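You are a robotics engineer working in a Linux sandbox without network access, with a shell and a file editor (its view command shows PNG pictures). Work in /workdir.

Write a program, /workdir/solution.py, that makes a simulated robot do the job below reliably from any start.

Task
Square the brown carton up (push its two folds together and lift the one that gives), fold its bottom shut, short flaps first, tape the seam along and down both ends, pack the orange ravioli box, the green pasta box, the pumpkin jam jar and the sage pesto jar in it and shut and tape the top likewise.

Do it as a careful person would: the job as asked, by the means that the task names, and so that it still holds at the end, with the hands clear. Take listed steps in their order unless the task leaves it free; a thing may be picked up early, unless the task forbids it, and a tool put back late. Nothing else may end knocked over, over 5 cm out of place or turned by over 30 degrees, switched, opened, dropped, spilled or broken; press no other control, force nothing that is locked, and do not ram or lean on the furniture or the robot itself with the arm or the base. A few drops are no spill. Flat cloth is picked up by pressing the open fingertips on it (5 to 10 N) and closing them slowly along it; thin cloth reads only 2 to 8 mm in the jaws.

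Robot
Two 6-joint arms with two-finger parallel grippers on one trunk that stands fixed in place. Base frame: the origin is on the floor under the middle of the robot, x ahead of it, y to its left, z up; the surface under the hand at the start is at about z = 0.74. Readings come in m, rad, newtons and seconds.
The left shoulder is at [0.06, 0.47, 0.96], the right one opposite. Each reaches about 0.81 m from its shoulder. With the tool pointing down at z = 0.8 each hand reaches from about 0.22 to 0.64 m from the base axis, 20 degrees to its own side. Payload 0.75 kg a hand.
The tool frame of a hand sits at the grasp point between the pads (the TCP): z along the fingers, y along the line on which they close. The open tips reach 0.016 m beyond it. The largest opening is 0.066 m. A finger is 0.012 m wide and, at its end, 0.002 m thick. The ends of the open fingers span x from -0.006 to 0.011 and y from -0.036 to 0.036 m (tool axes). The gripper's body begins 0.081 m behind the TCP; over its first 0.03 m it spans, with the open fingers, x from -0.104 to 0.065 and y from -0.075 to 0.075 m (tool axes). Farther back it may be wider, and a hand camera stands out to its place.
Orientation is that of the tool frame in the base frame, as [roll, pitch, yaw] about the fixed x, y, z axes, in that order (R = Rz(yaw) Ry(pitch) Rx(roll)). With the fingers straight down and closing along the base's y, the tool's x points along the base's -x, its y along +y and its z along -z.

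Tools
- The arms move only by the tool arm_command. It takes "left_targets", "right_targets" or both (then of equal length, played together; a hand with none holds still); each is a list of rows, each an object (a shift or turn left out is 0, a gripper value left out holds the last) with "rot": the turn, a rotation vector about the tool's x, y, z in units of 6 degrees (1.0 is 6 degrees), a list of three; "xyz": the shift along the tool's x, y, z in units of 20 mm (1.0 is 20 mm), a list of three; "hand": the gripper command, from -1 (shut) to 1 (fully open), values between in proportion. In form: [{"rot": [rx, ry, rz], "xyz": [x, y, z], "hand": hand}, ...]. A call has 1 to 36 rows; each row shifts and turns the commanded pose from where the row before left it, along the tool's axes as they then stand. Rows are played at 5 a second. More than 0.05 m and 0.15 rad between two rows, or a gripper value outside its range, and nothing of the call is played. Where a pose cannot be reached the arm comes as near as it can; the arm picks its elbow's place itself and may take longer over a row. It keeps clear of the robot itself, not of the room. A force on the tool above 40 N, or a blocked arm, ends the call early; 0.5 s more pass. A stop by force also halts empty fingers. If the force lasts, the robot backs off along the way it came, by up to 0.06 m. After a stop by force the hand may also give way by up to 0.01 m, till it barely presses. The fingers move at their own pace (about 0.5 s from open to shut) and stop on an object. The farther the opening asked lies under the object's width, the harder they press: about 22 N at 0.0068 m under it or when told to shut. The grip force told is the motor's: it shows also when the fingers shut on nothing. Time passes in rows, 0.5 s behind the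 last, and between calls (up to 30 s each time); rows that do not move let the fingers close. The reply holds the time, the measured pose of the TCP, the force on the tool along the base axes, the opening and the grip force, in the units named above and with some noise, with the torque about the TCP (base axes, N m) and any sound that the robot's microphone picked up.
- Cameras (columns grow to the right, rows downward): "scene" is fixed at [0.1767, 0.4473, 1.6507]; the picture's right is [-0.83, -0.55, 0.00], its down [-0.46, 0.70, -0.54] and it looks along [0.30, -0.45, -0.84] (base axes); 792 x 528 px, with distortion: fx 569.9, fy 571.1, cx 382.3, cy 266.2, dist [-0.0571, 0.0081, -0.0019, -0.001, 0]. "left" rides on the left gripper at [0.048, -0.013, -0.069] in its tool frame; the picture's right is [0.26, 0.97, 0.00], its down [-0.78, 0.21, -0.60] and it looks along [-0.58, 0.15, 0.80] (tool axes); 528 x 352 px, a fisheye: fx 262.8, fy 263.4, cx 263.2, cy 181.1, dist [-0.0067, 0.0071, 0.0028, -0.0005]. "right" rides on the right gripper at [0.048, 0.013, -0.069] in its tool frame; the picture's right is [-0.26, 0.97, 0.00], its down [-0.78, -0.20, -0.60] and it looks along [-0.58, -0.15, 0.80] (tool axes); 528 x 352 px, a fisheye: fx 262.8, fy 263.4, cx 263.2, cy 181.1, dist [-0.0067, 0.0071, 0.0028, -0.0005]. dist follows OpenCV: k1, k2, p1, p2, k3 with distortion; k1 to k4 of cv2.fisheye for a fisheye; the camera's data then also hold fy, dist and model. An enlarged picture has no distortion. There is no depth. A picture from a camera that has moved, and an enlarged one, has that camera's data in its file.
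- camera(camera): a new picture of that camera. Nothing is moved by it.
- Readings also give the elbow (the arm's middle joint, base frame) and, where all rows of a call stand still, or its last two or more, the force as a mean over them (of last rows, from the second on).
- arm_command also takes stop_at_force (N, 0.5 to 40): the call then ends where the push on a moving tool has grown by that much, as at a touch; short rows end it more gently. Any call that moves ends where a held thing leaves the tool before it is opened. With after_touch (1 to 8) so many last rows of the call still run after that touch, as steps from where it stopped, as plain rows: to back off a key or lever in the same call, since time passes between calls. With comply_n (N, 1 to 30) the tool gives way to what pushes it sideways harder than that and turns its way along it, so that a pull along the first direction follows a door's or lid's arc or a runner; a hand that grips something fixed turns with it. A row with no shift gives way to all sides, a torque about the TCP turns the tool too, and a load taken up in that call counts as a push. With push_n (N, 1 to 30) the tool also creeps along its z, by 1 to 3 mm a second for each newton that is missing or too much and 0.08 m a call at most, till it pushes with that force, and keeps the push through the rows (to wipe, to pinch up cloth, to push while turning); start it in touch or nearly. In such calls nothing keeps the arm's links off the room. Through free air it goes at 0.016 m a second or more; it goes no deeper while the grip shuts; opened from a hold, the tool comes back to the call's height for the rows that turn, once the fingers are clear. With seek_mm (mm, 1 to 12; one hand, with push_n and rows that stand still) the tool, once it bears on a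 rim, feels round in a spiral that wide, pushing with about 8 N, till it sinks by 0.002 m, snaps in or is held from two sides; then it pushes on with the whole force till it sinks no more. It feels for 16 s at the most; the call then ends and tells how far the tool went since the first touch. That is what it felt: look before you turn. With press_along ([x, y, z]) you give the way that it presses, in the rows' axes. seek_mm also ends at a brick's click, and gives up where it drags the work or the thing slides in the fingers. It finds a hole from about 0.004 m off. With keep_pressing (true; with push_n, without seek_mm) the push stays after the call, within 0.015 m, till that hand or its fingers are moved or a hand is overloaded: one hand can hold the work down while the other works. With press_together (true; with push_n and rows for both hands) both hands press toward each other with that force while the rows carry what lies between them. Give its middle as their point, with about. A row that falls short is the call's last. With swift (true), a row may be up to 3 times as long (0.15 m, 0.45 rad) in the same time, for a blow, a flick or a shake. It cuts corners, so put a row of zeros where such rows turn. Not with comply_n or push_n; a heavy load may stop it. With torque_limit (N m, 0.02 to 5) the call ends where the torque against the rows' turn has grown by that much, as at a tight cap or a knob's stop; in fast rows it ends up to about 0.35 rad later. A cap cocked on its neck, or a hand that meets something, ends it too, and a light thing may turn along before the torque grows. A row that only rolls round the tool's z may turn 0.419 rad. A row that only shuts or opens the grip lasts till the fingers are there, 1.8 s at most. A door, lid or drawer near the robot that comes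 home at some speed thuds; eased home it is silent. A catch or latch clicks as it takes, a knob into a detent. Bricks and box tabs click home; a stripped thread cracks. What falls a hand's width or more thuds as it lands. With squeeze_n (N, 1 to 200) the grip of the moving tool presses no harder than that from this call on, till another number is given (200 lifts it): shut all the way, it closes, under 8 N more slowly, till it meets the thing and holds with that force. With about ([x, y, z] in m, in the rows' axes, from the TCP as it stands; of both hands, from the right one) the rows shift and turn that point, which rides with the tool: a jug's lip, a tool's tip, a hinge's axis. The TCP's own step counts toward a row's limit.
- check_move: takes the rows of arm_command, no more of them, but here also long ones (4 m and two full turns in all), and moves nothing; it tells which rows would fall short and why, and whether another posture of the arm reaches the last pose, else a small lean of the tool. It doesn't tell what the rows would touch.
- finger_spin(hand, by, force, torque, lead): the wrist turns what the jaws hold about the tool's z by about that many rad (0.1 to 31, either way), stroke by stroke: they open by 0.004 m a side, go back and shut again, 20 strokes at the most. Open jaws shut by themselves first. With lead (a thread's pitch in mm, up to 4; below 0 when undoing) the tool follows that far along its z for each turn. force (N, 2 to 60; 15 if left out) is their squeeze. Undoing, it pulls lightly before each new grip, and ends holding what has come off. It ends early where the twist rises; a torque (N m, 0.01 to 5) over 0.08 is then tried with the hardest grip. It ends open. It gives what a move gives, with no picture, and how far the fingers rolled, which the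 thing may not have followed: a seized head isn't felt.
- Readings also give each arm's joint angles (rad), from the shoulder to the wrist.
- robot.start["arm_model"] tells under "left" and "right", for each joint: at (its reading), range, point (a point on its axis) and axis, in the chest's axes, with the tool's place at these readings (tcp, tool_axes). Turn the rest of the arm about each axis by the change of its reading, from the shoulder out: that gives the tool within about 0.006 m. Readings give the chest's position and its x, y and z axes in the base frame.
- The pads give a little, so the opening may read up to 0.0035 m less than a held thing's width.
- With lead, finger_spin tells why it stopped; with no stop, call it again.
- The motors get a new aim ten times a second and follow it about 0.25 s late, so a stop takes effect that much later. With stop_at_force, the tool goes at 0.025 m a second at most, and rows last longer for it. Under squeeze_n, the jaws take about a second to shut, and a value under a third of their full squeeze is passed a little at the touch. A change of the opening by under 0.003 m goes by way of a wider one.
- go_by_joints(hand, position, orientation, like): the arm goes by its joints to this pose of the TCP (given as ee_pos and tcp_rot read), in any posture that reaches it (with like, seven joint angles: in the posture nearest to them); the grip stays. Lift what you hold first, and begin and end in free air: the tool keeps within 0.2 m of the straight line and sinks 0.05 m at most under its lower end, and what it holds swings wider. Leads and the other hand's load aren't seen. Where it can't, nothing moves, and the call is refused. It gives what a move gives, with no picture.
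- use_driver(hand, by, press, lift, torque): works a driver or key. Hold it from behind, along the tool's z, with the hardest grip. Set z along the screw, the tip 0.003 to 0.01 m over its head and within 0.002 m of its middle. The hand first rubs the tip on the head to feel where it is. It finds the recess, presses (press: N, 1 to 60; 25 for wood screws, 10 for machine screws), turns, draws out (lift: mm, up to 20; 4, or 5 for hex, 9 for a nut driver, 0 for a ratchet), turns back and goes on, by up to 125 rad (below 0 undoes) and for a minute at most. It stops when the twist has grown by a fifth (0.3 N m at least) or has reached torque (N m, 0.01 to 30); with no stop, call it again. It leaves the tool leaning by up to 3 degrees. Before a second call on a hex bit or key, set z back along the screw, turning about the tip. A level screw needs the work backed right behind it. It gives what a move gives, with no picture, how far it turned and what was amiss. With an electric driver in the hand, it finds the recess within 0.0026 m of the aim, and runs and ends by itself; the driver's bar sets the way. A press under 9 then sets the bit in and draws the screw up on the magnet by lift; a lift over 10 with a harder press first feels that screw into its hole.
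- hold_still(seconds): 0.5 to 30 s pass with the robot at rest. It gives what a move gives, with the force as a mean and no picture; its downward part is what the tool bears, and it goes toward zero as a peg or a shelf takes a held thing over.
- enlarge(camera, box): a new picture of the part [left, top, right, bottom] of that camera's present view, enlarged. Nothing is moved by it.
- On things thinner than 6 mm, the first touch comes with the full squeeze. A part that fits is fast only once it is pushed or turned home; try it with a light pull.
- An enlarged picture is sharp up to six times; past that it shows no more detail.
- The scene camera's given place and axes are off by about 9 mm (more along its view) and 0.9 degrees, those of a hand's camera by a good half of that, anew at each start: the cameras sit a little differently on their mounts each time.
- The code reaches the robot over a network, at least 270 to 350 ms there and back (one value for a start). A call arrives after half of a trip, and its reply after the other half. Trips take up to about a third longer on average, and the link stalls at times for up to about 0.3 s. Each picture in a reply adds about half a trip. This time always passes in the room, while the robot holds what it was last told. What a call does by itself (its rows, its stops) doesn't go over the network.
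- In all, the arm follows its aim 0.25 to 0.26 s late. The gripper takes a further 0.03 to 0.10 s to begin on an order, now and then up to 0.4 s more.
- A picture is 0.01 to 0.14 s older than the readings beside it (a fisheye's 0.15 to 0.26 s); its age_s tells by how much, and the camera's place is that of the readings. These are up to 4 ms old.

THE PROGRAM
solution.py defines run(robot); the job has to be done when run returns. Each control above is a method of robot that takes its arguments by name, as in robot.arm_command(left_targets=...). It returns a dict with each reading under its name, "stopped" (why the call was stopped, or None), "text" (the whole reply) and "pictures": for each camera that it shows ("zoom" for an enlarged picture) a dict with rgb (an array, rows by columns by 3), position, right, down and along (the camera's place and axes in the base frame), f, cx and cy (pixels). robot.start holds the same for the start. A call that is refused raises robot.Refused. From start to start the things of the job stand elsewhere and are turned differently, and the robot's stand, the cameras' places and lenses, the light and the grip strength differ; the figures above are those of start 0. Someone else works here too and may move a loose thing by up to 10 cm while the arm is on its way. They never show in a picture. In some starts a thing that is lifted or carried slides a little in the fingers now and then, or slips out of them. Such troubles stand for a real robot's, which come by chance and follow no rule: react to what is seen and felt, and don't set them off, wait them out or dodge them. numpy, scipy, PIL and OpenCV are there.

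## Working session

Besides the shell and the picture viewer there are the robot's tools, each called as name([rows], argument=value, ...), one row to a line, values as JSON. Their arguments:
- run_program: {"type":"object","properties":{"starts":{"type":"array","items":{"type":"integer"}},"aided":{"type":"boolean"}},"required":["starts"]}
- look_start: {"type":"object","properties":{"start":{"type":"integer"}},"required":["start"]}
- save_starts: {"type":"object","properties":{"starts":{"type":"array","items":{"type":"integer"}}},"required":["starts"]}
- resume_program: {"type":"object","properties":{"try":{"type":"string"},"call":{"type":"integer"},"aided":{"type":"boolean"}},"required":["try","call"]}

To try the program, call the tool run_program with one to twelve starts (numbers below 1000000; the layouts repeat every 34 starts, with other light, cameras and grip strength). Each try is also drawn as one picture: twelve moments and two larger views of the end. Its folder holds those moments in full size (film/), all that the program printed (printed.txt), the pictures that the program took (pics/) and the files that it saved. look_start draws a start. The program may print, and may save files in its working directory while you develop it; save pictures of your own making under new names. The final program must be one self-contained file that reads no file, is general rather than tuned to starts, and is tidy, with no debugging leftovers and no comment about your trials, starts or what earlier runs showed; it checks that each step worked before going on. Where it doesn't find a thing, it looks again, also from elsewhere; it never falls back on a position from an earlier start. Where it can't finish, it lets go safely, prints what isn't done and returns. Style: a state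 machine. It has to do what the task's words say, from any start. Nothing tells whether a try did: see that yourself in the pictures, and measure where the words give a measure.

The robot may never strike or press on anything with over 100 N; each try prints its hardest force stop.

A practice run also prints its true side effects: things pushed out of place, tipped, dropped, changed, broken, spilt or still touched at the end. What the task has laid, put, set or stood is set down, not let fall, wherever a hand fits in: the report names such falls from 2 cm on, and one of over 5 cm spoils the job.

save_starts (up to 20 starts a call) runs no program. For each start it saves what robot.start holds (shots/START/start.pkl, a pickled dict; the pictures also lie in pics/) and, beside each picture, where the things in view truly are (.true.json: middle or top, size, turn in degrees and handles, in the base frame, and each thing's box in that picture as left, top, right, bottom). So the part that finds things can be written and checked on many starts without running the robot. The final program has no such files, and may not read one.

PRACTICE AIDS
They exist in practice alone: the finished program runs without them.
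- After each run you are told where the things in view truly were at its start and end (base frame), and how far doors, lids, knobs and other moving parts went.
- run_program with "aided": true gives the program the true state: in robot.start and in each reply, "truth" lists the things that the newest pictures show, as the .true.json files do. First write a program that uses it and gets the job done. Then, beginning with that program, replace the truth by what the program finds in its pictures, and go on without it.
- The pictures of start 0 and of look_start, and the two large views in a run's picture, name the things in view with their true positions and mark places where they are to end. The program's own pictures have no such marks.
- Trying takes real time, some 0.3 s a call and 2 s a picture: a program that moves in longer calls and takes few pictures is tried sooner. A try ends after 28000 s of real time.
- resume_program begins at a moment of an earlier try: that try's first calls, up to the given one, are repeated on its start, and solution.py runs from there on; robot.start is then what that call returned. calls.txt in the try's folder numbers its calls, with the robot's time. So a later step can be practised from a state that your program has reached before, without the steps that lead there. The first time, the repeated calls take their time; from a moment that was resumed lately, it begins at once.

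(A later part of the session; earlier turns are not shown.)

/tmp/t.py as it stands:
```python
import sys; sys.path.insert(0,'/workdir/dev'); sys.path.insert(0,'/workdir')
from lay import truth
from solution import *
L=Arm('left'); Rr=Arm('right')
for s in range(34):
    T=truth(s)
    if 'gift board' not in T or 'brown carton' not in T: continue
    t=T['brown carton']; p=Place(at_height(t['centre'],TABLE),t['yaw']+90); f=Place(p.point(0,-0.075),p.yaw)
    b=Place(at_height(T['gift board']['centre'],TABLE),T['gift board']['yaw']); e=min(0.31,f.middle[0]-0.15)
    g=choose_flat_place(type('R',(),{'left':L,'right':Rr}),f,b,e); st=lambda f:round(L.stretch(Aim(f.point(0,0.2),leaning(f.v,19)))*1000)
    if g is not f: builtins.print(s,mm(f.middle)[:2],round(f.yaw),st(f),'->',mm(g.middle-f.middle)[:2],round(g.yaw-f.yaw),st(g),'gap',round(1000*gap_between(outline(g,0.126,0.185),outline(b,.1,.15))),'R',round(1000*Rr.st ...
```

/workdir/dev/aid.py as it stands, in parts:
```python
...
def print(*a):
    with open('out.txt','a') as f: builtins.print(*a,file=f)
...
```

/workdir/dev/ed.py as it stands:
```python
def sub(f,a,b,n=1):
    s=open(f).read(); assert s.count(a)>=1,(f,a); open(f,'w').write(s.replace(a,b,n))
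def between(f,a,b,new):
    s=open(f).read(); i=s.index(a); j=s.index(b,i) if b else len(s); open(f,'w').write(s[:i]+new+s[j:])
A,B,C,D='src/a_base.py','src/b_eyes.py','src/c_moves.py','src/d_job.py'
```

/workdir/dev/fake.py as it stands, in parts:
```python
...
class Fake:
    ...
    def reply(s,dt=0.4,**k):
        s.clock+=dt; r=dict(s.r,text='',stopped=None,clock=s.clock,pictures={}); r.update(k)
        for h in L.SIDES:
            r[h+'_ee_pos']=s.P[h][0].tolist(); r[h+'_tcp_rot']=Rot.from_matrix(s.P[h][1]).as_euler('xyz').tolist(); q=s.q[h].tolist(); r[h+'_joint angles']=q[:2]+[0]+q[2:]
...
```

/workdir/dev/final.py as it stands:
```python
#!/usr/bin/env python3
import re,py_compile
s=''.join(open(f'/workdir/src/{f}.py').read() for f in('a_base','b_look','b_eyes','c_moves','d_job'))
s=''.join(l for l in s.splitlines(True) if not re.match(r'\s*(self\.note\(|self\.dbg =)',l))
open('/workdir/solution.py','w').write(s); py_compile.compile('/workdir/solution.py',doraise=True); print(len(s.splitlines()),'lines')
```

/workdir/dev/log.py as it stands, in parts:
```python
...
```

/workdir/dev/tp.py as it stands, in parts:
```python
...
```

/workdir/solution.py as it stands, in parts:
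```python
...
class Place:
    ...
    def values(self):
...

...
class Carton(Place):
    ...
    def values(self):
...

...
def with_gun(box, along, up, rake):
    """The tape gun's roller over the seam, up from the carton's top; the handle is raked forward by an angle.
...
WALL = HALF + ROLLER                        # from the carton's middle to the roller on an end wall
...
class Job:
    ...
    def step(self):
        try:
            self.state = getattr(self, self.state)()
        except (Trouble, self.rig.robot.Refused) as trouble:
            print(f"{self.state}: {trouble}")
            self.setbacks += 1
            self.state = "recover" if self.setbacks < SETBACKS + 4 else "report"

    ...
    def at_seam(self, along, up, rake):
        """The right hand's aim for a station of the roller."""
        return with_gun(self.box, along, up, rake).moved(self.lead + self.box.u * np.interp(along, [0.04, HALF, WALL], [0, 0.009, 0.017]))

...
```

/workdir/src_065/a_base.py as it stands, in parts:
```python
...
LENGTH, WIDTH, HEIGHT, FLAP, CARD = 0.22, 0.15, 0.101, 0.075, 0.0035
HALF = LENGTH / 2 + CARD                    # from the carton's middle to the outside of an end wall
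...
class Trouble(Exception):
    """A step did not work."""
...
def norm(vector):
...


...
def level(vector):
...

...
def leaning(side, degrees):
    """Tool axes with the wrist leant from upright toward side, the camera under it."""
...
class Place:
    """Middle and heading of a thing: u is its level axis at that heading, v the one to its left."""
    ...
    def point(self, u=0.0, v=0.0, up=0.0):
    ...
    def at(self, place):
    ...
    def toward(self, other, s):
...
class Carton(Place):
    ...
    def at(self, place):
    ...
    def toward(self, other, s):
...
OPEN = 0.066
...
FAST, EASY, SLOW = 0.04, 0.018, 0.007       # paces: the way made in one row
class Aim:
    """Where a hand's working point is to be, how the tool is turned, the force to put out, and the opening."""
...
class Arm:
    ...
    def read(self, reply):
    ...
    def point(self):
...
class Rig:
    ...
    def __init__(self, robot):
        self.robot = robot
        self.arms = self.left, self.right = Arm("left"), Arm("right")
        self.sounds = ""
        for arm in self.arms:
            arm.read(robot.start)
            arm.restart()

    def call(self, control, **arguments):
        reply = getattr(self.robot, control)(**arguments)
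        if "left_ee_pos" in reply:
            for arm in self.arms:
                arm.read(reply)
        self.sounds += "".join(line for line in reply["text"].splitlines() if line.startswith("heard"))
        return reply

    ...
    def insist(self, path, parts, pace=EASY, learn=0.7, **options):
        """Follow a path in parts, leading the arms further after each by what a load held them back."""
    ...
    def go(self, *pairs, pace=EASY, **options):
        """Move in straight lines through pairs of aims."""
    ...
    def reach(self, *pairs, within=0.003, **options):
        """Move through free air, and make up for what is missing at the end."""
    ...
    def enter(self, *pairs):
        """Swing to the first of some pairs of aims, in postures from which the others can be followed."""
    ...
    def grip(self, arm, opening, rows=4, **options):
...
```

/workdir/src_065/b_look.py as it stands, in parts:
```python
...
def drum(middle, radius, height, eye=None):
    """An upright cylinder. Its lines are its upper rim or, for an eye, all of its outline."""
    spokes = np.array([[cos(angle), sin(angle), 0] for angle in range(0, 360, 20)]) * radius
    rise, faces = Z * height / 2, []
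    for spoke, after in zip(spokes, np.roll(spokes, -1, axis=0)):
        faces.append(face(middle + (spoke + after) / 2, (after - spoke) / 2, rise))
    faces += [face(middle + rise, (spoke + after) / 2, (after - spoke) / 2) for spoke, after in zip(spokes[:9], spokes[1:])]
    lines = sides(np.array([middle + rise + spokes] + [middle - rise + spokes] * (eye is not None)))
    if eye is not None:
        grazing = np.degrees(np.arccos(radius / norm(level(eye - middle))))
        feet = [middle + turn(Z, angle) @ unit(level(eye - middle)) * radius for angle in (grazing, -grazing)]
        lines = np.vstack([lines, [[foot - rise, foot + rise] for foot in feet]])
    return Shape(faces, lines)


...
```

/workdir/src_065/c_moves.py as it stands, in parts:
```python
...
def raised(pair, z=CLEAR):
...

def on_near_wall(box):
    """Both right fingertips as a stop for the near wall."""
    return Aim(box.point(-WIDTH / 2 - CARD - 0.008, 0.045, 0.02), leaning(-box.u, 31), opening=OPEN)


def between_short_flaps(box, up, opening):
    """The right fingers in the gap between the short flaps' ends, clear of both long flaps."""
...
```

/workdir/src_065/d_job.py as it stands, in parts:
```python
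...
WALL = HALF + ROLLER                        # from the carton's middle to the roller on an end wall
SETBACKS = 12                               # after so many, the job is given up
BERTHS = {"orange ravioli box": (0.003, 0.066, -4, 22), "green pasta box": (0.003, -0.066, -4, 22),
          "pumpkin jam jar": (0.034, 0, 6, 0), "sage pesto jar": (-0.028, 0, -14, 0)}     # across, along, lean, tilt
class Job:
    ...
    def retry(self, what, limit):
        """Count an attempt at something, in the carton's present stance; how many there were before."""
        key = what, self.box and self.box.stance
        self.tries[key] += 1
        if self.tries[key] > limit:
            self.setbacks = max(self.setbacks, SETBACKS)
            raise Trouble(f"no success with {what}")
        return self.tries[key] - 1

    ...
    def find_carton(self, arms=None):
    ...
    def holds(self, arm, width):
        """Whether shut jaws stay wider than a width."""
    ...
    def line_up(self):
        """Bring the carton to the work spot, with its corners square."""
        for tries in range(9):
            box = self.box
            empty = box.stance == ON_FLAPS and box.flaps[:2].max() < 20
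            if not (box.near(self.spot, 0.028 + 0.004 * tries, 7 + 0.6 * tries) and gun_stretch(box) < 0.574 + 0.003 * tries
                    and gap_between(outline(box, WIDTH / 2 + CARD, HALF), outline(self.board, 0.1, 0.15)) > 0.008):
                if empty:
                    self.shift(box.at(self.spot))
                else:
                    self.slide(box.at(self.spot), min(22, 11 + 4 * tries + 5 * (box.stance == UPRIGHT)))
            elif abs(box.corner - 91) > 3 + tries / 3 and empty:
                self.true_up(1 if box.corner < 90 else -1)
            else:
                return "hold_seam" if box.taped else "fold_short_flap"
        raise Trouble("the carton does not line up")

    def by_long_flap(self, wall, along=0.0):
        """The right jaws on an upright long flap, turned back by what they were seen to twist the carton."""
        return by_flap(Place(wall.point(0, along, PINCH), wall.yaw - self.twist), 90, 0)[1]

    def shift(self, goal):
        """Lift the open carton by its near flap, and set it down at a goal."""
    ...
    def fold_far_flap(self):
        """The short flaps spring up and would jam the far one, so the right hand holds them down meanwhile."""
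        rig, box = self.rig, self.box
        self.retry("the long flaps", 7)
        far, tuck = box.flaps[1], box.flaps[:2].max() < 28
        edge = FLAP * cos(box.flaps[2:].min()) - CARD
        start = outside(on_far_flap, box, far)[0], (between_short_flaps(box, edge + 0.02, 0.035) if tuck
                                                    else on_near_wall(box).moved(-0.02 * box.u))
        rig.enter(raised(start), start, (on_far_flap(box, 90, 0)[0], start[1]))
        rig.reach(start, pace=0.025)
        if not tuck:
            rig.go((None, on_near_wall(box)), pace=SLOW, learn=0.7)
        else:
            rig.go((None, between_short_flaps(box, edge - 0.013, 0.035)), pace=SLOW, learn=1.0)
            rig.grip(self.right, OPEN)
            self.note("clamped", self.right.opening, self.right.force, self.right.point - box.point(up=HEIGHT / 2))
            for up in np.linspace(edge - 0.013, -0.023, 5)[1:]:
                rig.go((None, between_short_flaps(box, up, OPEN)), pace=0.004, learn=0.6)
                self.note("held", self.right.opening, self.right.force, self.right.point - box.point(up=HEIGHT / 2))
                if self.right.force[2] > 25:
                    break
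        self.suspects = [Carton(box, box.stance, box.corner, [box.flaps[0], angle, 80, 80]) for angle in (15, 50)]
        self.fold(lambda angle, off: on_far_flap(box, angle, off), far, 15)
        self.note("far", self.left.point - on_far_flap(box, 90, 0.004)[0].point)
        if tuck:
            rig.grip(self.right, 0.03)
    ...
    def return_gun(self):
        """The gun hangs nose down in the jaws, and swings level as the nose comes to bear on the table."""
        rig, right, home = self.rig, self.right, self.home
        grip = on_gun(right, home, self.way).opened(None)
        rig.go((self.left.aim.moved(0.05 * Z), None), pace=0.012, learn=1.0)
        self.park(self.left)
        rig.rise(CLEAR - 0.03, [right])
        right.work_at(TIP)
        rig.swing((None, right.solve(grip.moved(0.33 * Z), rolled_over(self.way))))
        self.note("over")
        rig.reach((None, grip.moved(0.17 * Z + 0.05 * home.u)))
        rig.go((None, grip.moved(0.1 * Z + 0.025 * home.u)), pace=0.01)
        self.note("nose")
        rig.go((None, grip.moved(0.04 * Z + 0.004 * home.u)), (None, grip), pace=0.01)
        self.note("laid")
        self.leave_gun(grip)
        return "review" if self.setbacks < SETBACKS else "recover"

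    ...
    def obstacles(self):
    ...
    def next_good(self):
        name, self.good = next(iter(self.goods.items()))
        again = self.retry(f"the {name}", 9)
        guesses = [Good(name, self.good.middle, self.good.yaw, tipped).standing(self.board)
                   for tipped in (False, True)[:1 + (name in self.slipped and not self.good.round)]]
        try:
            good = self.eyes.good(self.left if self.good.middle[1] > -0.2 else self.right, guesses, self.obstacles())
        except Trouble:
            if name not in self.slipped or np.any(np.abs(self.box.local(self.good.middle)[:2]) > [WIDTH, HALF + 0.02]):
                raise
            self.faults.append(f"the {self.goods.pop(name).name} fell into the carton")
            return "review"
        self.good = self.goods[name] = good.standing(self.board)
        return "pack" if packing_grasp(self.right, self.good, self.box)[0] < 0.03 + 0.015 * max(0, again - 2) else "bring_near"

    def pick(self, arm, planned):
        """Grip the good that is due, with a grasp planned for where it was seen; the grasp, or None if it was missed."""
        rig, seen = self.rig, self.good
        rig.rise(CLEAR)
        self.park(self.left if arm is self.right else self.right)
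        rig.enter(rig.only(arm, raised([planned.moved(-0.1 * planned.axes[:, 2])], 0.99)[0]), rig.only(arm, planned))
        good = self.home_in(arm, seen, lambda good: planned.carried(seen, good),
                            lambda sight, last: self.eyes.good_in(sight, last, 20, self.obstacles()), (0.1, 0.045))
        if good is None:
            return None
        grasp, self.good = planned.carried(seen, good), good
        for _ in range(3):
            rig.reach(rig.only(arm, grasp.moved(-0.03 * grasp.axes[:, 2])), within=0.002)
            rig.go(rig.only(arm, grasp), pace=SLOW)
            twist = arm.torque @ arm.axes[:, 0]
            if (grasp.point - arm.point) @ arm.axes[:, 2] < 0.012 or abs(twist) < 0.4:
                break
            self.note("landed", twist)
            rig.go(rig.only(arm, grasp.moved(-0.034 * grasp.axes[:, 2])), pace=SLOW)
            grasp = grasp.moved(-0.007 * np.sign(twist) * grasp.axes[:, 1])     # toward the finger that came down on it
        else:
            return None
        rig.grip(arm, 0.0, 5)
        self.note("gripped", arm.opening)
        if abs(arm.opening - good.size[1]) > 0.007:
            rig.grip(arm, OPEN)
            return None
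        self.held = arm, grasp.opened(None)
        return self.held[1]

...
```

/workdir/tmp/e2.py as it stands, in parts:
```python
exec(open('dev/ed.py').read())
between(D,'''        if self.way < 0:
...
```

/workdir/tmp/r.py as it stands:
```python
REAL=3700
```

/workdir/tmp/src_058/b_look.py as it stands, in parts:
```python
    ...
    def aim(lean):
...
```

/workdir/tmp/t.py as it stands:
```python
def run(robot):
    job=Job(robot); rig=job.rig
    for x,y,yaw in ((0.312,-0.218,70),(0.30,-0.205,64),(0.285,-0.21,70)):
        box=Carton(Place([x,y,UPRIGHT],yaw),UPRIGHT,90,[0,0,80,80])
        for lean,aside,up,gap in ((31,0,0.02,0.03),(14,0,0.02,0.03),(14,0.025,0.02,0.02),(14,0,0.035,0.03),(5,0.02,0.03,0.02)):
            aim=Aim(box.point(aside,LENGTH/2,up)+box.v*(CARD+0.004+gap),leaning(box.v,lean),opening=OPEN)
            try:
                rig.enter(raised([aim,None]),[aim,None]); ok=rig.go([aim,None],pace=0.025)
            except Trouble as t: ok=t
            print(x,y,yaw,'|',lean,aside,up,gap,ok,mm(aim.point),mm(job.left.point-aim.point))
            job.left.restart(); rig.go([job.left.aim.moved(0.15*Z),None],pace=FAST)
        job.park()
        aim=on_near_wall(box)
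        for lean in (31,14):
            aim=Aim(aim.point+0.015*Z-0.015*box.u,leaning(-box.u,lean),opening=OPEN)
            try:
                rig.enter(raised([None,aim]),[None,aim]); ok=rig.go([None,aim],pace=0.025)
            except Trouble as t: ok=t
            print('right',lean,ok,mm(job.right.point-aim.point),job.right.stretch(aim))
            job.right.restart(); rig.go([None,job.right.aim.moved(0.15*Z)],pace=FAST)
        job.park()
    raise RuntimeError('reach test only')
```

```bash
cd /workdir; cut -c1-220 runs/066_start40/out.txt; python3 dev/log.py 066 1 19
```

```text
  ! 1 ['left hand out of reach, approached as far as the arm can: row 6 (row 6: the arm would meet the other arm; short by 0.017 m and 0.035 rad)', 'the right wrist leant on something, up to 11 N'] 
  ! 2 ['left hand out of reach, approached as far as the arm can: row 1 (row 1: the arm would meet the other arm; short by 0.04 m and 0.07 rad)', 'the right wrist leant on something, up to 11 N'] 
0.312 -0.218 70 | 31 0 0.02 0.03 something is in an arm's way [ 173 -168  814] [200 220 186]
  ! 3 ['left hand out of reach, approached as far as the arm can: row 1 (row 1: the arm would meet the other arm; short by 0.026 m and 0.017 rad)', 'the right wrist leant on something, up to 11 N'] 
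  ! 4 ['left hand out of reach, approached as far as the arm can: row 1 (row 1: the arm would meet the other arm; short by 0.04 m and 0.07 rad)', 'the right wrist leant on something, up to 12 N'] 
  ! 5 ['left hand out of reach, approached as far as the arm can: row 1 (row 1: the arm would meet the other arm; short by 0.042 m and 0.07 rad)', 'the right wrist leant on something, up to 12 N'] 
0.312 -0.218 70 | 14 0 0.02 0.03 something is in an arm's way [ 173 -168  814] [199 221 187]
  ! 6 ['left hand out of reach, approached as far as the arm can: row 1 (row 1: the arm would meet the other arm; short by 0.033 m and 0.017 rad)', 'the right wrist leant on something, up to 12 N'] 
  ! 7 ['left hand out of reach, approached as far as the arm can: row 1 (row 1: the arm would meet the other arm; short by 0.043 m and 0.07 rad)', 'the right wrist leant on something, up to 12 N'] 
  ! 8 ['left hand out of reach, approached as far as the arm can: row 1 (row 1: the arm would meet the other arm; short by 0.041 m and 0.07 rad)', 'the right wrist leant on something, up to 12 N'] 
0.312 -0.218 70 | 14 0.025 0.02 0.02 something is in an arm's way [ 191 -147  814] [182 200 187]
  ! 9 ['left hand out of reach, approached as far as the arm can: row 1 (row 1: the arm would meet the other arm; short by 0.034 m and 0.017 rad)', 'the right wrist leant on something, up to 12 N'] 
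  ! 10 ['left hand out of reach, approached as far as the arm can: row 1 (row 1: the arm would meet the other arm; short by 0.041 m and 0.07 rad)', 'the right wrist leant on something, up to 12 N'] 
  ! 11 ['left hand out of reach, approached as far as the arm can: row 1 (row 1: the arm would meet the other arm; short by 0.042 m and 0.07 rad)', 'the right wrist leant on something, up to 12 N'] 
0.312 -0.218 70 | 14 0 0.035 0.03 something is in an arm's way [ 173 -168  829] [200 220 173]
  ! 12 ['left hand out of reach, approached as far as the arm can: row 1 (row 1: the arm would meet the other arm; short by 0.032 m and 0.017 rad)', 'the right wrist leant on something, up to 12 N'] 
  ! 13 ['left hand out of reach, approached as far as the arm can: row 1 (row 1: the arm would meet the other arm; short by 0.038 m and 0.07 rad)', 'the right wrist leant on something, up to 12 N'] 
  ! 14 ['left hand out of reach, approached as far as the arm can: row 1 (row 1: the arm would meet the other arm; short by 0.036 m and 0.07 rad)', 'the right wrist leant on something, up to 11 N'] 
0.312 -0.218 70 | 5 0.02 0.03 0.02 something is in an arm's way [ 190 -152  824] [184 205 178]
  ! 15 ['left hand out of reach, approached as far as the arm can: row 1 (row 1: the arm would meet the other arm; short by 0.032 m and 0.017 rad)', 'the right wrist leant on something, up to 11 N'] 
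  ! 16 ['the right wrist leant on something, up to 20 N'] stopped in row 3 (right hand): the force on the tool passed its limit at 40 N (the reading
  ! 18 [] stopped in row 2 (left hand): the force on the tool passed its limit at 40 N (the readings
  ! 19 [] stopped in row 3 (right hand): the force on the tool passed its limit at 40 N (the reading
Traceback (most recent call last):
  File "/workdir/dev/log.py", line 5, in <module>
    for n,c,k,r,A in pickle.load(open(run+'/log.pkl','rb'))['log']:
                                 ~~~~^^^^^^^^^^^^^^^^^^^^^
FileNotFoundError: [Errno 2] No such file or directory: '/workdir/runs/066_start40/log.pkl'
```

```bash
cd /workdir; sed -i 's/job=Job(robot); rig=job.rig/job=Job(robot); rig=job.rig; job.park()/' tmp/t.py; ./mk tmp/t.py
```

```text
(no output)
```

run_program(starts=[40], aided=true)

```text
start 40: the program crashed; ended at 167 s after 77 calls; force stops 0; side effects: none; picture: runs/067_start40/film.png
truly, at the start (base frame, m): brown carton middle [0.398, -0.121, 0.742], turned -104.0 degrees; orange ravioli box middle [0.371, 0.139, 0.768], turned 132.0 degrees; brown carton inside top [0.354, -0.111, 0.818], turned -104.0 degrees; green pasta box middle [0.442, 0.202, 0.768], turned 132.0 degrees; pumpkin jam jar middle [0.552, 0.237, 0.772], turned 132.0 degrees; sage pesto jar middle [0.488, 0.308, 0.772], turned 132.0 degrees; brown carton left bottom flap middle [0.323, -0.067, 0.748], turned to 0.0 degrees (shut 90.0, open 0.0); brown carton front bottom flap middle [0.311, -0.1, 0.742], turned to 0.0 degrees (shut 90.0, open 0.0); brown carton left wall middle [0.406, -0.087, 0.748], turned to 2.0 degrees (shut 90.0, open 0.0); gift board middle [0.449, 0.209, 0.744], turned 132.0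 degrees; brown carton back bottom flap middle [0.276, -0.246, 0.751], turned to 0.0 degrees (shut 90.0, open 0.0); brown carton left top flap middle [0.489, -0.107, 0.748], turned to 0.0 degrees (shut 90.0, open 0.0); brown carton back wall middle [0.362, -0.267, 0.751], turned to 178.0 degrees (shut 90.0, open 0.0); brown carton front top flap middle [0.484, -0.142, 0.742], turned to 0.0 degrees (shut 90.0, open 0.0); brown carton back top flap middle [0.449, -0.288, 0.751], turned to 0.0 degrees (shut 90.0, open 0.0)
truly, at the end (base frame, m): brown carton middle [0.398, -0.121, 0.742], turned -104.0 degrees; orange ravioli box middle [0.371, 0.139, 0.768], turned 132.0 degrees; brown carton inside top [0.354, -0.111, 0.818], turned -104.0 degrees; green pasta box middle [0.442, 0.202, 0.768], turned 132.0 degrees; pumpkin jam jar middle [0.552, 0.237, 0.772], turned 132.0 degrees; sage pesto jar middle [0.488, 0.308, 0.772], turned 132.0 degrees; brown carton back bottom flap middle [0.276, -0.246, 0.751], turned to 0.0 degrees (shut 90.0, open 0.0); brown carton back wall middle [0.362, -0.267, 0.751], turned to 178.0 degrees (shut 90.0, open 0.0); red tape gun middle [0.454, -0.527, 0.769], turned 26.0 degrees; brown carton back top flap middle [0.449, -0.288, 0.751], turned to 0.0 degrees (shut 90.0, open 0.0); gift board middle [0.449, 0.209, 0.744], turned 132.0 degrees
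truly, parts that move: brown carton left bottom flap turns from 90 (shut) to 0 (open) degrees: 0 at the start, 0 to 0 on the way, 0 at the end; brown carton front bottom flap turns from 90 (shut) to 0 (open) degrees: 0 at the start, 0 to 0 on the way, 0 at the end; brown carton left wall turns from 90 (shut) to 0 (open) degrees: 2 at the start, 2 to 2 on the way, 2 at the end; brown carton back bottom flap turns from 90 (shut) to 0 (open) degrees: 0 at the start, 0 to 0 on the way, 0 at the end; brown carton left top flap turns from 90 (shut) to 0 (open) degrees: 0 at the start, 0 to 0 on the way, 0 at the end; brown carton back wall turns from 90 (shut) to 0 (open) degrees: 178 at the start, 178 to 178 on the way, 178 at the end; brown carton front top flap turns from 90 (shut) to 0 (open) degrees: 0 at the start, 0 to 0 on the way, 0 at the end; brown carton back top flap turns from 90 (shut) to 0 (open) degrees: 0 at the start, 0 to 0 on the way, 0 at the end
Traceback (most recent call last):
  File "solution.py", line 2334, in run
    raise RuntimeError('reach test only')
RuntimeError: reach test only
```

```bash
cd /workdir; cut -c1-170 runs/067_start40/out.txt
```

```text
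  ! 4 ["left hand out of reach, approached as far as the arm can: row 9 (row 9: the arm would meet the robot's body; short by 0.023 m and 0.017 rad)"] 
0.312 -0.218 70 | 31 0 0.02 0.03 False [ 173 -168  814] [ 6  0 18]
  ! 7 ["left hand out of reach, approached as far as the arm can: row 9 (row 9: the arm would meet the robot's body; short by 0.004 m and 0.0 rad)"] 
0.312 -0.218 70 | 14 0 0.02 0.03 False [ 173 -168  814] [ 4 -5 21]
0.312 -0.218 70 | 14 0.025 0.02 0.02 True [ 191 -147  814] [-2 -5 17]
0.312 -0.218 70 | 14 0 0.035 0.03 True [ 173 -168  829] [-2 -8 12]
0.312 -0.218 70 | 5 0.02 0.03 0.02 True [ 190 -152  824] [ 1 -3  9]
right 31 True [-4  3  2] 0.1620066031456332
right 14 True [1 3 2] 0.20897137435603363
  ! 29 ["left hand out of reach, approached as far as the arm can: row 9 (row 9: the arm would meet the robot's body; short by 0.022 m and 0.017 rad)"] 
0.3 -0.205 64 | 31 0 0.02 0.03 False [ 167 -140  814] [-3 -6 21]
  ! 32 ["left hand out of reach, approached as far as the arm can: row 9 (row 9: the arm would meet the robot's body; short by 0.011 m and 0.017 rad)"] 
0.3 -0.205 64 | 14 0 0.02 0.03 False [ 167 -140  814] [-1 -2 23]
  ! 35 ["left hand out of reach, approached as far as the arm can: row 9 (row 9: the arm would meet the robot's body; short by 0.008 m and 0.017 rad)"] 
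0.3 -0.205 64 | 14 0.025 0.02 0.02 False [ 187 -122  814] [ 4 -7 20]
0.3 -0.205 64 | 14 0 0.035 0.03 True [ 167 -140  829] [-2 -1 12]
0.3 -0.205 64 | 5 0.02 0.03 0.02 True [ 185 -127  824] [-1 -1  8]
  ! 46 ["right hand out of reach, approached as far as the arm can: row 11 (row 11: the arm would meet the robot's body; short by 0.005 m and 0.0 rad"] 
right 31 False [-1  5 10] 0.15161342031132252
right 14 True [ 1 -1  2] 0.2054286111485219
  ! 54 ["left hand out of reach, approached as far as the arm can: row 9 (row 9: the arm would meet the robot's body; short by 0.017 m and 0.017 rad)"] 
0.285 -0.21 70 | 31 0 0.02 0.03 False [ 146 -160  814] [-4 -3 28]
  ! 57 ["left hand out of reach, approached as far as the arm can: row 9 (row 9: the arm would meet the robot's body; short by 0.018 m and 0.0 rad)"] 
0.285 -0.21 70 | 14 0 0.02 0.03 False [ 146 -160  814] [ 1 -4 28]
  ! 60 ["left hand out of reach, approached as far as the arm can: row 9 (row 9: the arm would meet the robot's body; short by 0.017 m and 0.0 rad)"] 
0.285 -0.21 70 | 14 0.025 0.02 0.02 False [ 164 -139  814] [-2 -2 24]
0.285 -0.21 70 | 14 0 0.035 0.03 True [ 146 -160  829] [ 0 -2 15]
0.285 -0.21 70 | 5 0.02 0.03 0.02 True [ 163 -144  824] [-1 -6 17]
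  ! 71 ["right hand out of reach, approached as far as the arm can: row 11 (row 11: the arm would meet the robot's body; short by 0.007 m and 0.0 rad"] 
right 31 False [ 0  6 15] 0.14395448960916912
right 14 True [1 4 3] 0.19492306107305044
```

```bash
cd /workdir; cat > tmp/e.py <<'E'
exec(open('dev/ed.py').read())
sub('src/b_look.py','np.arccos(radius / norm(level(eye - middle)))','np.arccos(min(1, radius / norm(level(eye - middle))))')
sub(A,'''        self.sounds = ""
        for arm in self.arms:''','''        self.sounds, self.clock = "", 0.0
        for arm in self.arms:''')
sub(A,'''        self.sounds += "".join(''','''        self.clock = reply.get("clock", self.clock)
        self.sounds += "".join(''')
sub(C,'''def on_near_wall(box):
    """Both right fingertips as a stop for the near wall."""
    return Aim(box.point(-WIDTH / 2 - CARD - 0.008, 0.045, 0.02), leaning(-box.u, 31), opening=OPEN)''',
'''def on_near_wall(box, lean=31):
    """Both right fingertips against the near wall."""
    return Aim(box.point(-WIDTH / 2 - CARD - 0.008, 0.045, 0.02), leaning(-box.u, lean), opening=OPEN)''')
sub(D,'''SETBACKS = 12                               # after so many, the job is given up
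''','''SETBACKS, PATIENCE = 12, 3600               # after so many setbacks, or seconds, the job is given up
''')
sub(D,'''        if self.tries[key] > limit:
            self.setbacks = max(self.setbacks, SETBACKS)
            raise Trouble(f"no success with {what}")''','''        if self.tries[key] > limit or self.rig.clock > PATIENCE:
            self.setbacks = max(self.setbacks, SETBACKS)
            raise Trouble(f"giving up on {what}")''')
sub(D,'''                    self.shift(box.at(self.spot))
                else:''','''                    self.shift(box.at(self.spot))
                elif box.point(0, HALF + 0.034)[0] < 0.208:
                    self.push_off()
                else:''')
sub(D,'''    def by_long_flap(self, wall, along=0.0):''','''    def push_off(self):
        """Push the carton back toward the work spot when the left hand has no room between it and the robot."""
        rig, box = self.rig, self.box
        way = np.clip((self.spot.middle - box.middle) @ box.u, 0.015, 0.055)
        goal = box.at(Place(box.point(way), max(self.spot.yaw, box.yaw - 22)))

        def pushing(s, gap):
            moved = box.toward(goal, s)
            return None, on_near_wall(moved, 16).moved(0.008 * Z - gap * moved.u)
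        rig.enter(raised(pushing(0, 0.02)), pushing(0, 0.02), pushing(1, 0))
        rig.reach(pushing(0, 0.02), pace=0.025)
        rig.go(pushing(0, -0.004), pace=SLOW)
        rig.insist(lambda s: pushing(s, -0.004), 2, SLOW)
        rig.go((None, self.right.aim.moved(-0.02 * goal.u)), pace=SLOW, learn=1.0)
        self.box, self.suspects = goal, [box]
        self.find_carton()

    def by_long_flap(self, wall, along=0.0):''')
sub(D,'''        self.retry("the long flaps", 7)
''','''        aside = (0, 0, 0.007, -0.007)[self.retry("the long flaps", 7) % 4] * box.v
''')
sub(D,'(between_short_flaps(box, edge + 0.02, 0.035) if tuck','(between_short_flaps(box, edge + 0.02, 0.035).moved(aside) if tuck')
sub(D,'between_short_flaps(box, edge - 0.013, 0.035))','between_short_flaps(box, edge - 0.013, 0.035).moved(aside))')
sub(D,'between_short_flaps(box, up, OPEN))','between_short_flaps(box, up, OPEN).moved(aside))')
sub(D,'again = self.retry(f"the {name}", 9)','again = self.retry(f"the {name}", 14)')
sub(D,'''        rig, seen = self.rig, self.good
''','''        rig, seen = self.rig, self.good
        closest = (0.045, 0.08, 0.065)[self.retry(f"the {seen.name} with the {arm.name} hand", 10) % 3]
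''')
sub(D,'self.obstacles()), (0.1, 0.045))','self.obstacles()), (0.1, closest))')
sub(D,'''        rig.reach((None, grip.moved(0.17 * Z + 0.05 * home.u)))
''','''        rig.reach((None, grip.moved(0.17 * Z + 0.05 * home.u)))
        if not self.holds(right, 0.012):
            raise Trouble("the tape gun slipped out")
''')
E
python3 tmp/e.py; ./mk tmp/r.py; (timeout 100 python3 dev/fake.py 16 2>&1 | tail -5); python3 dev/tp.py 065_start55; grep -n "^[a-z_]*:" runs/065_start55/out.txt | cut -c1-100 | head -30
```

```text
FAKE 16 left flip 1219 [ 0.84  0.5   1.86 -1.07 -0.63  2.3 ]
FAKE 16 left flip 1229 [ 0.23 -0.48  2.01 -0.    1.61  0.23]
FAKE 16 done 3454 s 2237 calls == report > None [2248] 3454s 22r
--- 065_start55
[402] up22 L(0,0,27) L(-12,0,28) w-42x w-42xa15 w-42xa-15 w-25x w-25xa15 w-25xa-15 w-9x w-9xa15 w-9xa-15 !no tape sticks to the  
[669] up22 L(-10,0,3) w-42x w-42xa15 w-42xa-15 w-25x w-25xa15 w-25xa-15 w-9x w-9xa15 w-9xa-15 L(7,0,-5) -94x -68x L(7,0,1) -42x -16x !no tape sticks to the  
[1040] up22 L(-12,0,24) L(-13,0,27) w-42x w-42xa15 w-42xa-15 w-25x w-25xa15 w-25xa-15 w-9x w-9xa15 w-9xa-15 L(3,0,-17) -94x -68x L(34,0,-10) -42x -16:7 L(38,0,-17) 12x 12xa14 12xa-14 40x 40xa14 40xa-14S 68xS 68xa14S 68xa-14S 92xS 92xa14S 92xa-14S 112xS 112xa14S 112xa-14S w-11xS w-11xa18S w-11xa-16S w-27xS w-27xa18S w-27xa-16S w-43xS w-43xa18S w-43xa-16S BARE[-146 -128 -100 -80 -60 -40 40 60 80 100 128 146] 
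[1788] up22 L(-7,0,11) w-42x w-42xa15 w-42xa-15 w-25x w-25:-6a15 w-9:-15 L(1,0,3) -94:-7 -68:2 L(-6,0,1) -42:-11 -16x L(10,0,4) 40:-2S 68:-2S 92:-2S 112:-11S w-11xS w-11xa18S w-11xa-16S w-27:-2S w-43:1S
32:review: the carton is not to be seen
35:review: the carton is not to be seen
38:review: the carton is not to be seen
41:review: the carton is not to be seen
44:review: the carton is not to be seen
47:review: the carton is not to be seen
127:tape_start: no tape sticks to the first end wall
200:tape_start: no tape sticks to the flaps
```

```bash
cd /workdir; sed -n 280,432p src/b_eyes.py; ./o 065_start55 . 900 140 | grep -B8 -m1 "review: the carton is not"
```

```text
class Eyes:
    """Finds things with the hand cameras, and learns as it goes by how much these are off their readings."""

    def __init__(self, rig):
        self.rig = rig
        self.errors, self.doubt = np.zeros(12), np.diag(np.tile(CAMERA_DOUBT, 2) ** 2)
        self.last = None                                # the sight in which something was last found
        self.tables = {}                                # the table's colour in each camera
        self.mounts = {"left": NONE, "right": NONE}     # how far each camera sits from its given place on the hand

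    def calibrate(self):
        """Tell the cameras' places from the fingers, which alone stay dark over changing backgrounds."""
        arms = self.rig.arms
        rounds = [[View(arm, self.rig.robot.start["pictures"][arm.name]) for arm in arms]]
        rounds += [self.look(arms, np.array([x, y, TABLE]), 0.52).views for x, y in ((0.5, -0.05), (0.48, -0.3), (0.38, -0.18))]
        for arm, views in zip(arms, zip(*rounds)):
            self.mounts[arm.name] = views[-1].finger_shift(np.max([view.light for view in views], axis=0))
            self.tables[arm.name] = views[-1].table_warmth()

    def view(self, arm):
        return View(arm, self.rig.call("camera", camera=arm.name)["pictures"][arm.name], self.mounts[arm.name])

    @staticmethod
    def link(arms):
        """What takes both cameras' errors, in their tools' axes, to those of some arms in the base's axes."""
        return np.vstack([np.kron([[arm.side > 0, arm.side < 0]], block_diag(arm.axes, arm.axes)) for arm in arms])

    def sight(self, arms, slack=1):
        link = self.link(arms)
        return Sight([self.view(arm) for arm in arms], link @ self.errors,
                     link @ self.doubt @ link.T + np.diag(np.tile(slack * POSTURE_DOUBT, len(arms)) ** 2))

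    def look(self, arms, target, distance):
        """Point the cameras of some arms at a target."""
        rig = self.rig
        rig.rise(CLEAR, arms)
        rig.enter([viewing(arm, target, distance) if arm in arms else None for arm in rig.arms])
        return self.sight(arms)

    def close_look(self, arm):
        """A look from where a hand is. What it finds is placed as that hand has to be told, but for the height."""
        spin = level(self.link([arm]) @ self.errors)
        return Sight([self.view(arm)], np.append(spin, np.cross(spin, arm.axes @ lens(arm))),
                     np.diag(np.square([0.015, 0.015, 0.001, 0.0003, 0.0003, 0.006])))

    def tinted(self, sight, name, *others):
        sight.errors = sight.expected
        for view in sight.views:
            view.focus(name, self.tables[view.arm.name], others)
        return sight

    def learn(self, sight):
        """Take in what a sight has shown of its cameras' errors."""
        gain = self.doubt @ self.link([view.arm for view in sight.views]).T @ np.linalg.inv(sight.doubt)
        self.errors = self.errors + gain @ (sight.errors - sight.expected)
        self.doubt = self.doubt + gain @ (sight.left_doubt - sight.doubt) @ gain.T + 0.1 * np.diag(np.tile(POSTURE_DOUBT, 2) ** 2)

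    def find(self, what, arms, guess, height, distance, locate):
        """Look for a thing with locate(sight, guess), also from elsewhere, and once more if it shows off to a side."""
        for aside in ELSEWHERE:
            aim = Place(guess.middle + aside, guess.yaw)
            for again in (False, True):
                self.last = self.look(arms, at_height(aim.middle, height), distance)
                found = locate(self.last, aim)
                if found is None:
                    break
                if again or norm(level(found.middle - aim.middle)) < 0.06:
                    return found
                aim = found
        raise Trouble(f"the {what} is not to be seen")

    def carton(self, guesses, arms=None, turns=20):
        """The carton, which is expected to be like one of some guesses, and about where the first one is."""
        def locate(sight, aim):
            for view in sight.views:
                self.tables[view.arm.name] = view.table_warmth(*[carton_solid(guess.at(aim)) for guess in guesses])
            return self.tinted(sight, "carton").locate_carton([guess.at(aim) for guess in guesses], range(-turns, turns + 1, 10))
        pose = (TABLE, 0.52) if guesses[0].corner < 40 else (guesses[0].stance + 0.02, 0.42)
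        box = self.find("carton", arms or self.rig.arms, guesses[0], *pose, locate)
        self.learn(self.last)
        return box

    def bare(self, box):
        """Where no tape shows on its way up one end wall, along the seam and down the other, from the middle on."""
        def shade(way, across):
            view = sight.views[int(way < 0)]
            spots = [seen.point(side * u, np.clip(s, -HALF, HALF), HEIGHT / 2 + CARD - max(0, abs(s) - HALF))
                     for side in (1, -1) for u in across for s in (way - 0.004, way, way + 0.004)]
            return np.median([view.sample(layer, view.project(np.array(spots))) for layer in (view.warm, view.light)], axis=1)
        rig = self.rig
        rig.rise(CLEAR)
        rig.enter([viewing(arm, box.point(0, 0.06 * arm.side, HEIGHT / 2), 0.37, arm.side * Y) for arm in rig.arms])
        sight = self.sight(rig.arms)
        seen = self.rigid(sight, "carton", stiff_carton_shape(box), box, [0], 15) or box
        contrasts = [np.abs(shade(way, (0.009, 0.013, 0.017)) - shade(way, (0.036, 0.045, 0.054))).sum() for way in TAPE_WAY]
        self.dbg = contrasts
        return [way for way, contrast in zip(TAPE_WAY, contrasts) if contrast < (0.11 if abs(way) > HALF else 0.25)]

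    def rigid(self, sight, name, shape, guess, yaws, reach, *others):
        """A rigid thing that is known by its colour, or None."""
        values = self.tinted(sight, name, *others).locate(shape, guess.values[:3], yaws, reach)
        return None if values is None else guess.at(Place([*values[:2], 0], values[2]))

    def board(self, names):
        """The board, and the goods on it: two boxes, then two jars, of which the second is the greener one."""
        def locate(sight, aim):
            board, view = self.rigid(sight, "board", BOARD_SHAPE, aim, range(-90, 90, 10), 35), sight.views[0]
            goods.clear()
            for name in names if board else ():
                good = self.good_in(sight, Good(name, board.middle, 0).standing(board), 90, map(good_solid, goods))
                if good is None:
                    return None
                goods.append(good)
            if board and np.less(*[(view.green - 0.25 * view.warm)[view.cover(good_solid(jar))].mean() for jar in goods[:1:-1]]):
                goods[2:] = goods[2].at(goods[3]), goods[3].at(goods[2])
            return board
        goods = []
        board = self.find("board with its goods", [self.rig.left], Place([0.44, 0.2, TABLE], 0), TABLE, 0.48, locate)
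        return board, {good.name: good for good in goods}

    def gun_in(self, sight, guess, turns):
        return self.rigid(sight, "gun", GUN_SHAPE, Place(at_height(guess.middle, GUN_MIDDLE), guess.yaw),
                          range(-turns, turns + 1, 10), 40)

    def gun(self, guess, turns):
        return self.find("tape gun", [self.rig.right], guess, GUN_MIDDLE, 0.4, lambda sight, aim: self.gun_in(sight, aim, turns))

    def good_in(self, sight, guess, turns, others):
        shape = good_shape(guess, sight.views[0].position)
        return self.rigid(sight, guess.name, shape, guess, [0] if guess.round else range(-turns, turns + 1, 10), 45, *others)

    def good(self, arm, guesses, others):
        """A good that is like one of some guesses, wherever the shapes of other things are not."""
        def locate(sight, aim):
            fits = []
            for guess in guesses:
                good = self.good_in(sight, guess.at(aim), 90, others)
                if good:
                    fits.append((sight.merit(good_solid(good)), good))
            return max(fits, key=lambda fit: fit[0])[1] if fits else None
        return self.find(guesses[0].name, [arm], guesses[0], guesses[0].middle[2], 0.42, locate)

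    def roller(self, box):
        """Where the left hand's camera sees the tape gun's roller, but for its place along the seam; or None."""
        right, sight = self.rig.right, self.sight([self.rig.left], 2)
        seen = self.rigid(sight, "carton", stiff_carton_shape(box), box, [0], 12)
        sight, seen = Sight(sight.views, sight.errors if seen else sight.expected, 1e-10 * np.eye(6)), seen or box
        across, along, up = box.local(right.point)
        axes = right.axes @ HELD_GUN
        tape = tape_shape((sight.views[0].position - right.point) @ axes)
        values = self.tinted(sight, "tape", *[carton_solid(seen)] * bool(along < -HALF)).locate(
            lambda values: tape.placed(turn(box.v, values[2]) @ axes, seen.point(values[0], along, values[1])), [across, up, 0], [-8, 0, 8], 15)
        return None if values is None or values[1] < HEIGHT / 2 else box.point(values[0], along, values[1] + 0.007)
[72] span [0 2 0] [-7 2 0] [2 4 9] [-3 -21 2]
[73] given 14 [1 5 5] [-0 -6 -7]
[74] more 17 [1 5 6] [-0 -5 -7]
[75] more 22 [1 5 5] [-0 -4 -6]
[79] deep 169
 ! 85 [] row 5 (left hand):  60 N 
[85] eased [-5 8 2] [-0 -3 6]
== square_up > review [88] 254s 412r
review: the carton is not to be seen
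```

```bash
cd /workdir; python3 dev/final.py; python3 -m pyflakes solution.py 2>&1 | head; grep -n -i "note\b\|dbg\|truth\|pickle\|open(\|start [0-9]\|trial\|todo" solution.py | head; python3 - <<'E'
import ast,re
src=open('/workdir/solution.py').read(); t=ast.parse(src)
names=[n.name for n in ast.walk(t) if isinstance(n,(ast.FunctionDef,ast.ClassDef))]+[x.id for n in t.body if isinstance(n,ast.Assign) for y in n.targets for x in ast.walk(y) if isinstance(x,ast.Name)]
print('unused:',[n for n in set(names) if len(re.findall(r'\b'+n+r'\b',src))<2 and not n.startswith('__')])
for f in ast.walk(t):
    if isinstance(f,ast.FunctionDef):
        st={n.id for n in ast.walk(f) if isinstance(n,ast.Name) and isinstance(n.ctx,ast.Store)}; ld={n.id for n in ast.walk(f) if isinstance(n,ast.Name) and isinstance(n.ctx,ast.Load)}
        if st-ld-{'_'}: print(f.name,st-ld)
import builtins
defined=set(names)|set(dir(builtins))|{a.asname or a.name for n in ast.walk(t) if isinstance(n,(ast.Import,ast.ImportFrom)) for a in n.names}|{n.id for n in ast.walk(t) if isinstance(n,ast.Name) and isinstance(n.ctx,ast.Store)}|{a.arg for a in ast.walk(t) if isinstance(a,ast.arg)}|{'trouble'}
print('undefined:',{n.id for n in ast.walk(t) if isinstance(n,ast.Name)}-defined)
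print('long:',[(i+1,len(l)) for i,l in enumerate(src.splitlines()) if len(l)>135])
E
sed -n 1,45p solution.py; grep -n "^Eyes\.\|^Job\.\|^Rig\.\|^Arm\.\|^Sight\.\|^View\.\|^def \|^for " dev/aid.py; head -20 dev/fake.py | cut -c1-160
```

```text
2164 lines
python3.13: No module named pyflakes
unused: ['run']
undefined: set()
long: [(907, 140), (1070, 144), (1751, 138)]
"""Erect a flat carton, tape its bottom, pack four goods into it and tape its top.

The file has four parts: geometry, the arms, the eyes, and the job's state machine.
Lengths are in metres and forces in newtons; joint angles are in radians, all others in degrees.
"""
from collections import Counter

import cv2
import numpy as np
from scipy.linalg import block_diag
from scipy.optimize import least_squares
from scipy.spatial.transform import Rotation

# ------------------------------------------------------------------------------------ geometry

X, Y, Z = np.eye(3)
NONE = np.zeros(3)
TABLE = 0.74
BOARD = 0.008                               # the gift board's thickness

LENGTH, WIDTH, HEIGHT, FLAP, CARD = 0.22, 0.15, 0.101, 0.075, 0.0035
HALF = LENGTH / 2 + CARD                    # from the carton's middle to the outside of an end wall
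LYING = TABLE + WIDTH / 2 + CARD            # height of the carton's middle: on a long wall,
ON_FLAPS = TABLE + FLAP + HEIGHT / 2        # on its open top flaps,
UPRIGHT = TABLE + CARD + HEIGHT / 2         # on its shut bottom


class Trouble(Exception):
    """A step did not work."""


def sin(degrees):
    return np.sin(np.radians(degrees))


def cos(degrees):
    return np.cos(np.radians(degrees))


def norm(vector):
    return np.linalg.norm(vector, axis=-1)


def unit(vector):
    return np.asarray(vector, float) / norm(vector)
7:def print(*a):
10:def mm(p): return (np.array(p)*1000).round().astype(int)
11:def pack(o):
18:def unpack(o,job=None):
26:def own(o): return pack({k:v for k,v in vars(o).items() if not isinstance(v,(Rig,Arm,Eyes,Sight)) and k not in('robot','dbg','last')})
27:def memory(job):
30:def call(self,control,**k):
40:Rig.call=call
41:def corner():
46:def true_box():
64:def status():
71:def note(self,tag,*v):
75:def gunline(self):
82:def true_hold(arm):
86:Job.note=note; AIDED=[False]
87:def spy(cls,name,show):
96:def off(r,name,period=360):
100:def show_carton(self,c,guesses,*a):
109:def show_roller(self,r,box):
119:def run(robot):
# dry run of solution.py against a kinematic stand-in: fake.py START... | fake.py -r
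import sys,glob,pickle,runpy,os,json,io,contextlib,numpy as np
sys.path.insert(0,'/workdir/dev'); import lib0 as L
from scipy.spatial.transform import Rotation as Rot
class Fake:
    class Refused(Exception): pass
    def __init__(s,a):
        log=[]
        if a=='-r':
            run,n=open('/workdir/tmp/resume').read().split(); log=[e for e in pickle.load(open(f"/workdir/{run}/log.pkl","rb"))["log"] if e[0]<=int(n)]; a=run.s
        s.st=st=int(a); s.start=pickle.load(open(f'/workdir/shots/{st%34}/start.pkl','rb')); s.pics=dict(s.start['pictures']); s.T={}
        for f in glob.glob(f'/workdir/shots/{st%34}/pics/*.true.json'): s.T.update({t['name']:t for t in json.load(open(f))['things']})
        for e in log: s.start.update(e[3]); s.T.update({t['name']:t for t in e[3].get('truth',[])})
        s.start['truth']=list(s.T.values()); s.r=dict(s.start); s.clock=0; s.n=0; s.said=set()
        s.P={h:(np.array(s.r[h+'_ee_pos']),Rot.from_euler('xyz',s.r[h+'_tcp_rot']).as_matrix()) for h in L.SIDES}
        s.q={h:np.array(s.r[h+'_joint angles'])[[0,1,3,4,5,6]] for h in L.SIDES}
    def reply(s,dt=0.4,**k):
        s.clock+=dt; r=dict(s.r,text='',stopped=None,clock=s.clock,pictures={}); r.update(k)
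        for h in L.SIDES:
            r[h+'_ee_pos']=s.P[h][0].tolist(); r[h+'_tcp_rot']=Rot.from_matrix(s.P[h][1]).as_euler('xyz').tolist(); q=s.q[h].tolist(); r[h+'_joint angles']=q[:2
```

```bash
cd /workdir; sed -n '71,74p;86,95p;119,150p' dev/aid.py | cut -c1-200; cat > tmp/e.py <<'E'
exec(open('dev/ed.py').read())
sub(D,'except (Trouble, self.rig.robot.Refused) as trouble:','except (Trouble, self.rig.robot.Refused, ValueError) as trouble:')
sub(D,'''        return with_gun(self.box, along, up, rake).moved(self.lead + self.box.u * np.interp(along, [0.04, HALF, WALL], [0, 0.009, 0.017]))''',
'''        aside = np.interp(along, [0.04, HALF, WALL], [0, 0.009, 0.017])
        return with_gun(self.box, along, up, rake).moved(self.lead + aside * self.box.u)''')
sub(B,'''seen.point(values[0], along, values[1])), [across, up, 0], [-8, 0, 8], 15)''','''seen.point(values[0], along, values[1])),
            [across, up, 0], [-8, 0, 8], 15)''')
E
python3 tmp/e.py; python3 dev/final.py; sed -n 907p solution.py; (timeout 60 python3 dev/fake.py 16 2>&1 | tail -6 | cut -c1-200); cp solution.py tmp/final_068.py
```

```text
def note(self,tag,*v):
    SHOWGOODS[0]=tag=='out'; watched=self.state in globals().get('WATCH',()) and AIDED[0]
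    if watched: self.rig.call('camera',camera='scene')
    print(f"[{COUNT[0]}] {tag}",*[mm(x) if np.abs(x).max()<2 else np.round(x) for x in v],*([] if not watched else [gunline(self),status().split('|')[1]] if gunline(self) else [status()]),'e',*[mm(a.p
Job.note=note; AIDED=[False]
def spy(cls,name,show):
    f=getattr(cls,name)
    def g(self,*a,**k):
        if cls is Eyes: LOOKS.append((COUNT[0],name,pack([x for x in a if not isinstance(x,(Sight,map)) and not (isinstance(x,list) and x and isinstance(x[0],Shape))]),own(self)))
        r=f(self,*a,**k)
        try: print(f'   [{COUNT[0]}]',name,*show(self,r,*a))
        except Exception as e: print('   spy',name,repr(e))
        return r
    setattr(cls,name,g)
def run(robot):
    job=Job(robot); AIDED[0]='truth' in robot.start; SEEN.update({t['name']:t for t in robot.start.get('truth',[])}); job.rig.clock=robot.start['clock']
    if 'RESUME' in globals():
        m=pickle.loads(base64.b64decode(RESUME)); COUNT[0]=m['n']; SEEN.update(m['seen'])
        for k,o in(('job',job),('eyes',job.eyes),('left',job.left),('right',job.right)): vars(o).update(unpack(m[k],job))
    if 'JUMP' in globals(): job.state=JUMP
    t0=time.time()
    try:
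        while job.state and not (job.state==globals().get('STOP') and SNAP):
            SNAP.append((COUNT[0],job.state,memory(job))); was=job.state; job.step(); SHOWGOODS[0]=0
            print(f'== {was} > {job.state} [{COUNT[0]}] {job.rig.clock:.0f}s {time.time()-t0:.0f}r')
            if time.time()-t0>globals().get('REAL',5200) : print('TIMEOUT'); break
        SNAP.append((COUNT[0],job.state,memory(job)))
    except Exception: print('CRASH',traceback.format_exc())
    finally: pickle.dump({'log':LOG,'snap':SNAP,'looks':LOOKS},open('log.pkl','wb'))
2166 lines
                values = self.search(shape, [np.array([*first[:2], first[2] + yaw, corner, *first[4:]]) for yaw in (-12, -6, 0, 6, 12)], 20)
FAKE 16 left flip 1219 [ 0.84  0.5   1.86 -1.07 -0.63  2.3 ]
FAKE 16 left flip 1229 [ 0.23 -0.48  2.01 -0.    1.61  0.23]
FAKE 16 done 3454 s 2237 calls == report > None [2248] 3454s 22r
```

```bash
cd /workdir; tail -12 dev/fake.py | cut -c1-260; grep -c "development only" solution.py; wc -l solution.py; tail -5 solution.py
```

```text
        return s.reply(0.85+0.2*max(len(k.get(h+'_targets',[])) for h in L.SIDES))
    def go_by_joints(s,hand,position,orientation,like):
        s.P[hand]=(np.array(position),Rot.from_euler('xyz',orientation).as_matrix()); s.q[hand]=np.delete(like,2); s.say((hand,'flip',s.n),s.q[hand].round(2)); return s.reply(4)
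    def camera(s,camera): return s.reply(pictures={camera:s.pics[camera]})
    def enlarge(s,camera,box): return s.reply(pictures={'zoom':s.pics[camera]})
    def hold_still(s,seconds): return s.reply(seconds)
os.chdir("/workdir/tmp"); import signal; signal.alarm(100)
for a in sys.argv[1:]:
    F=Fake(a); G=runpy.run_path('/workdir/solution.py')['run'].__globals__ if 0 else {}
    exec(compile(open('/workdir/solution.py').read().replace('raise Trouble(f"no succ','raise  Trouble(f"no succ').replace('raise Trouble(','str(').replace('if 0.013 < given()','if 1 or 0.013 < given()'),'solution.py','exec'),G); exec(open('/workdir/dev/fake_e
    with contextlib.redirect_stdout(io.StringIO()) as o: G['run'](F)
    print('FAKE',a,'done',round(F.clock),'s',F.n,'calls',open('out.txt').read().strip().split('\n')[-1][:60])
0
2166 solution.py

def run(robot):
    job = Job(robot)
    while job.state:
        job.step()
```

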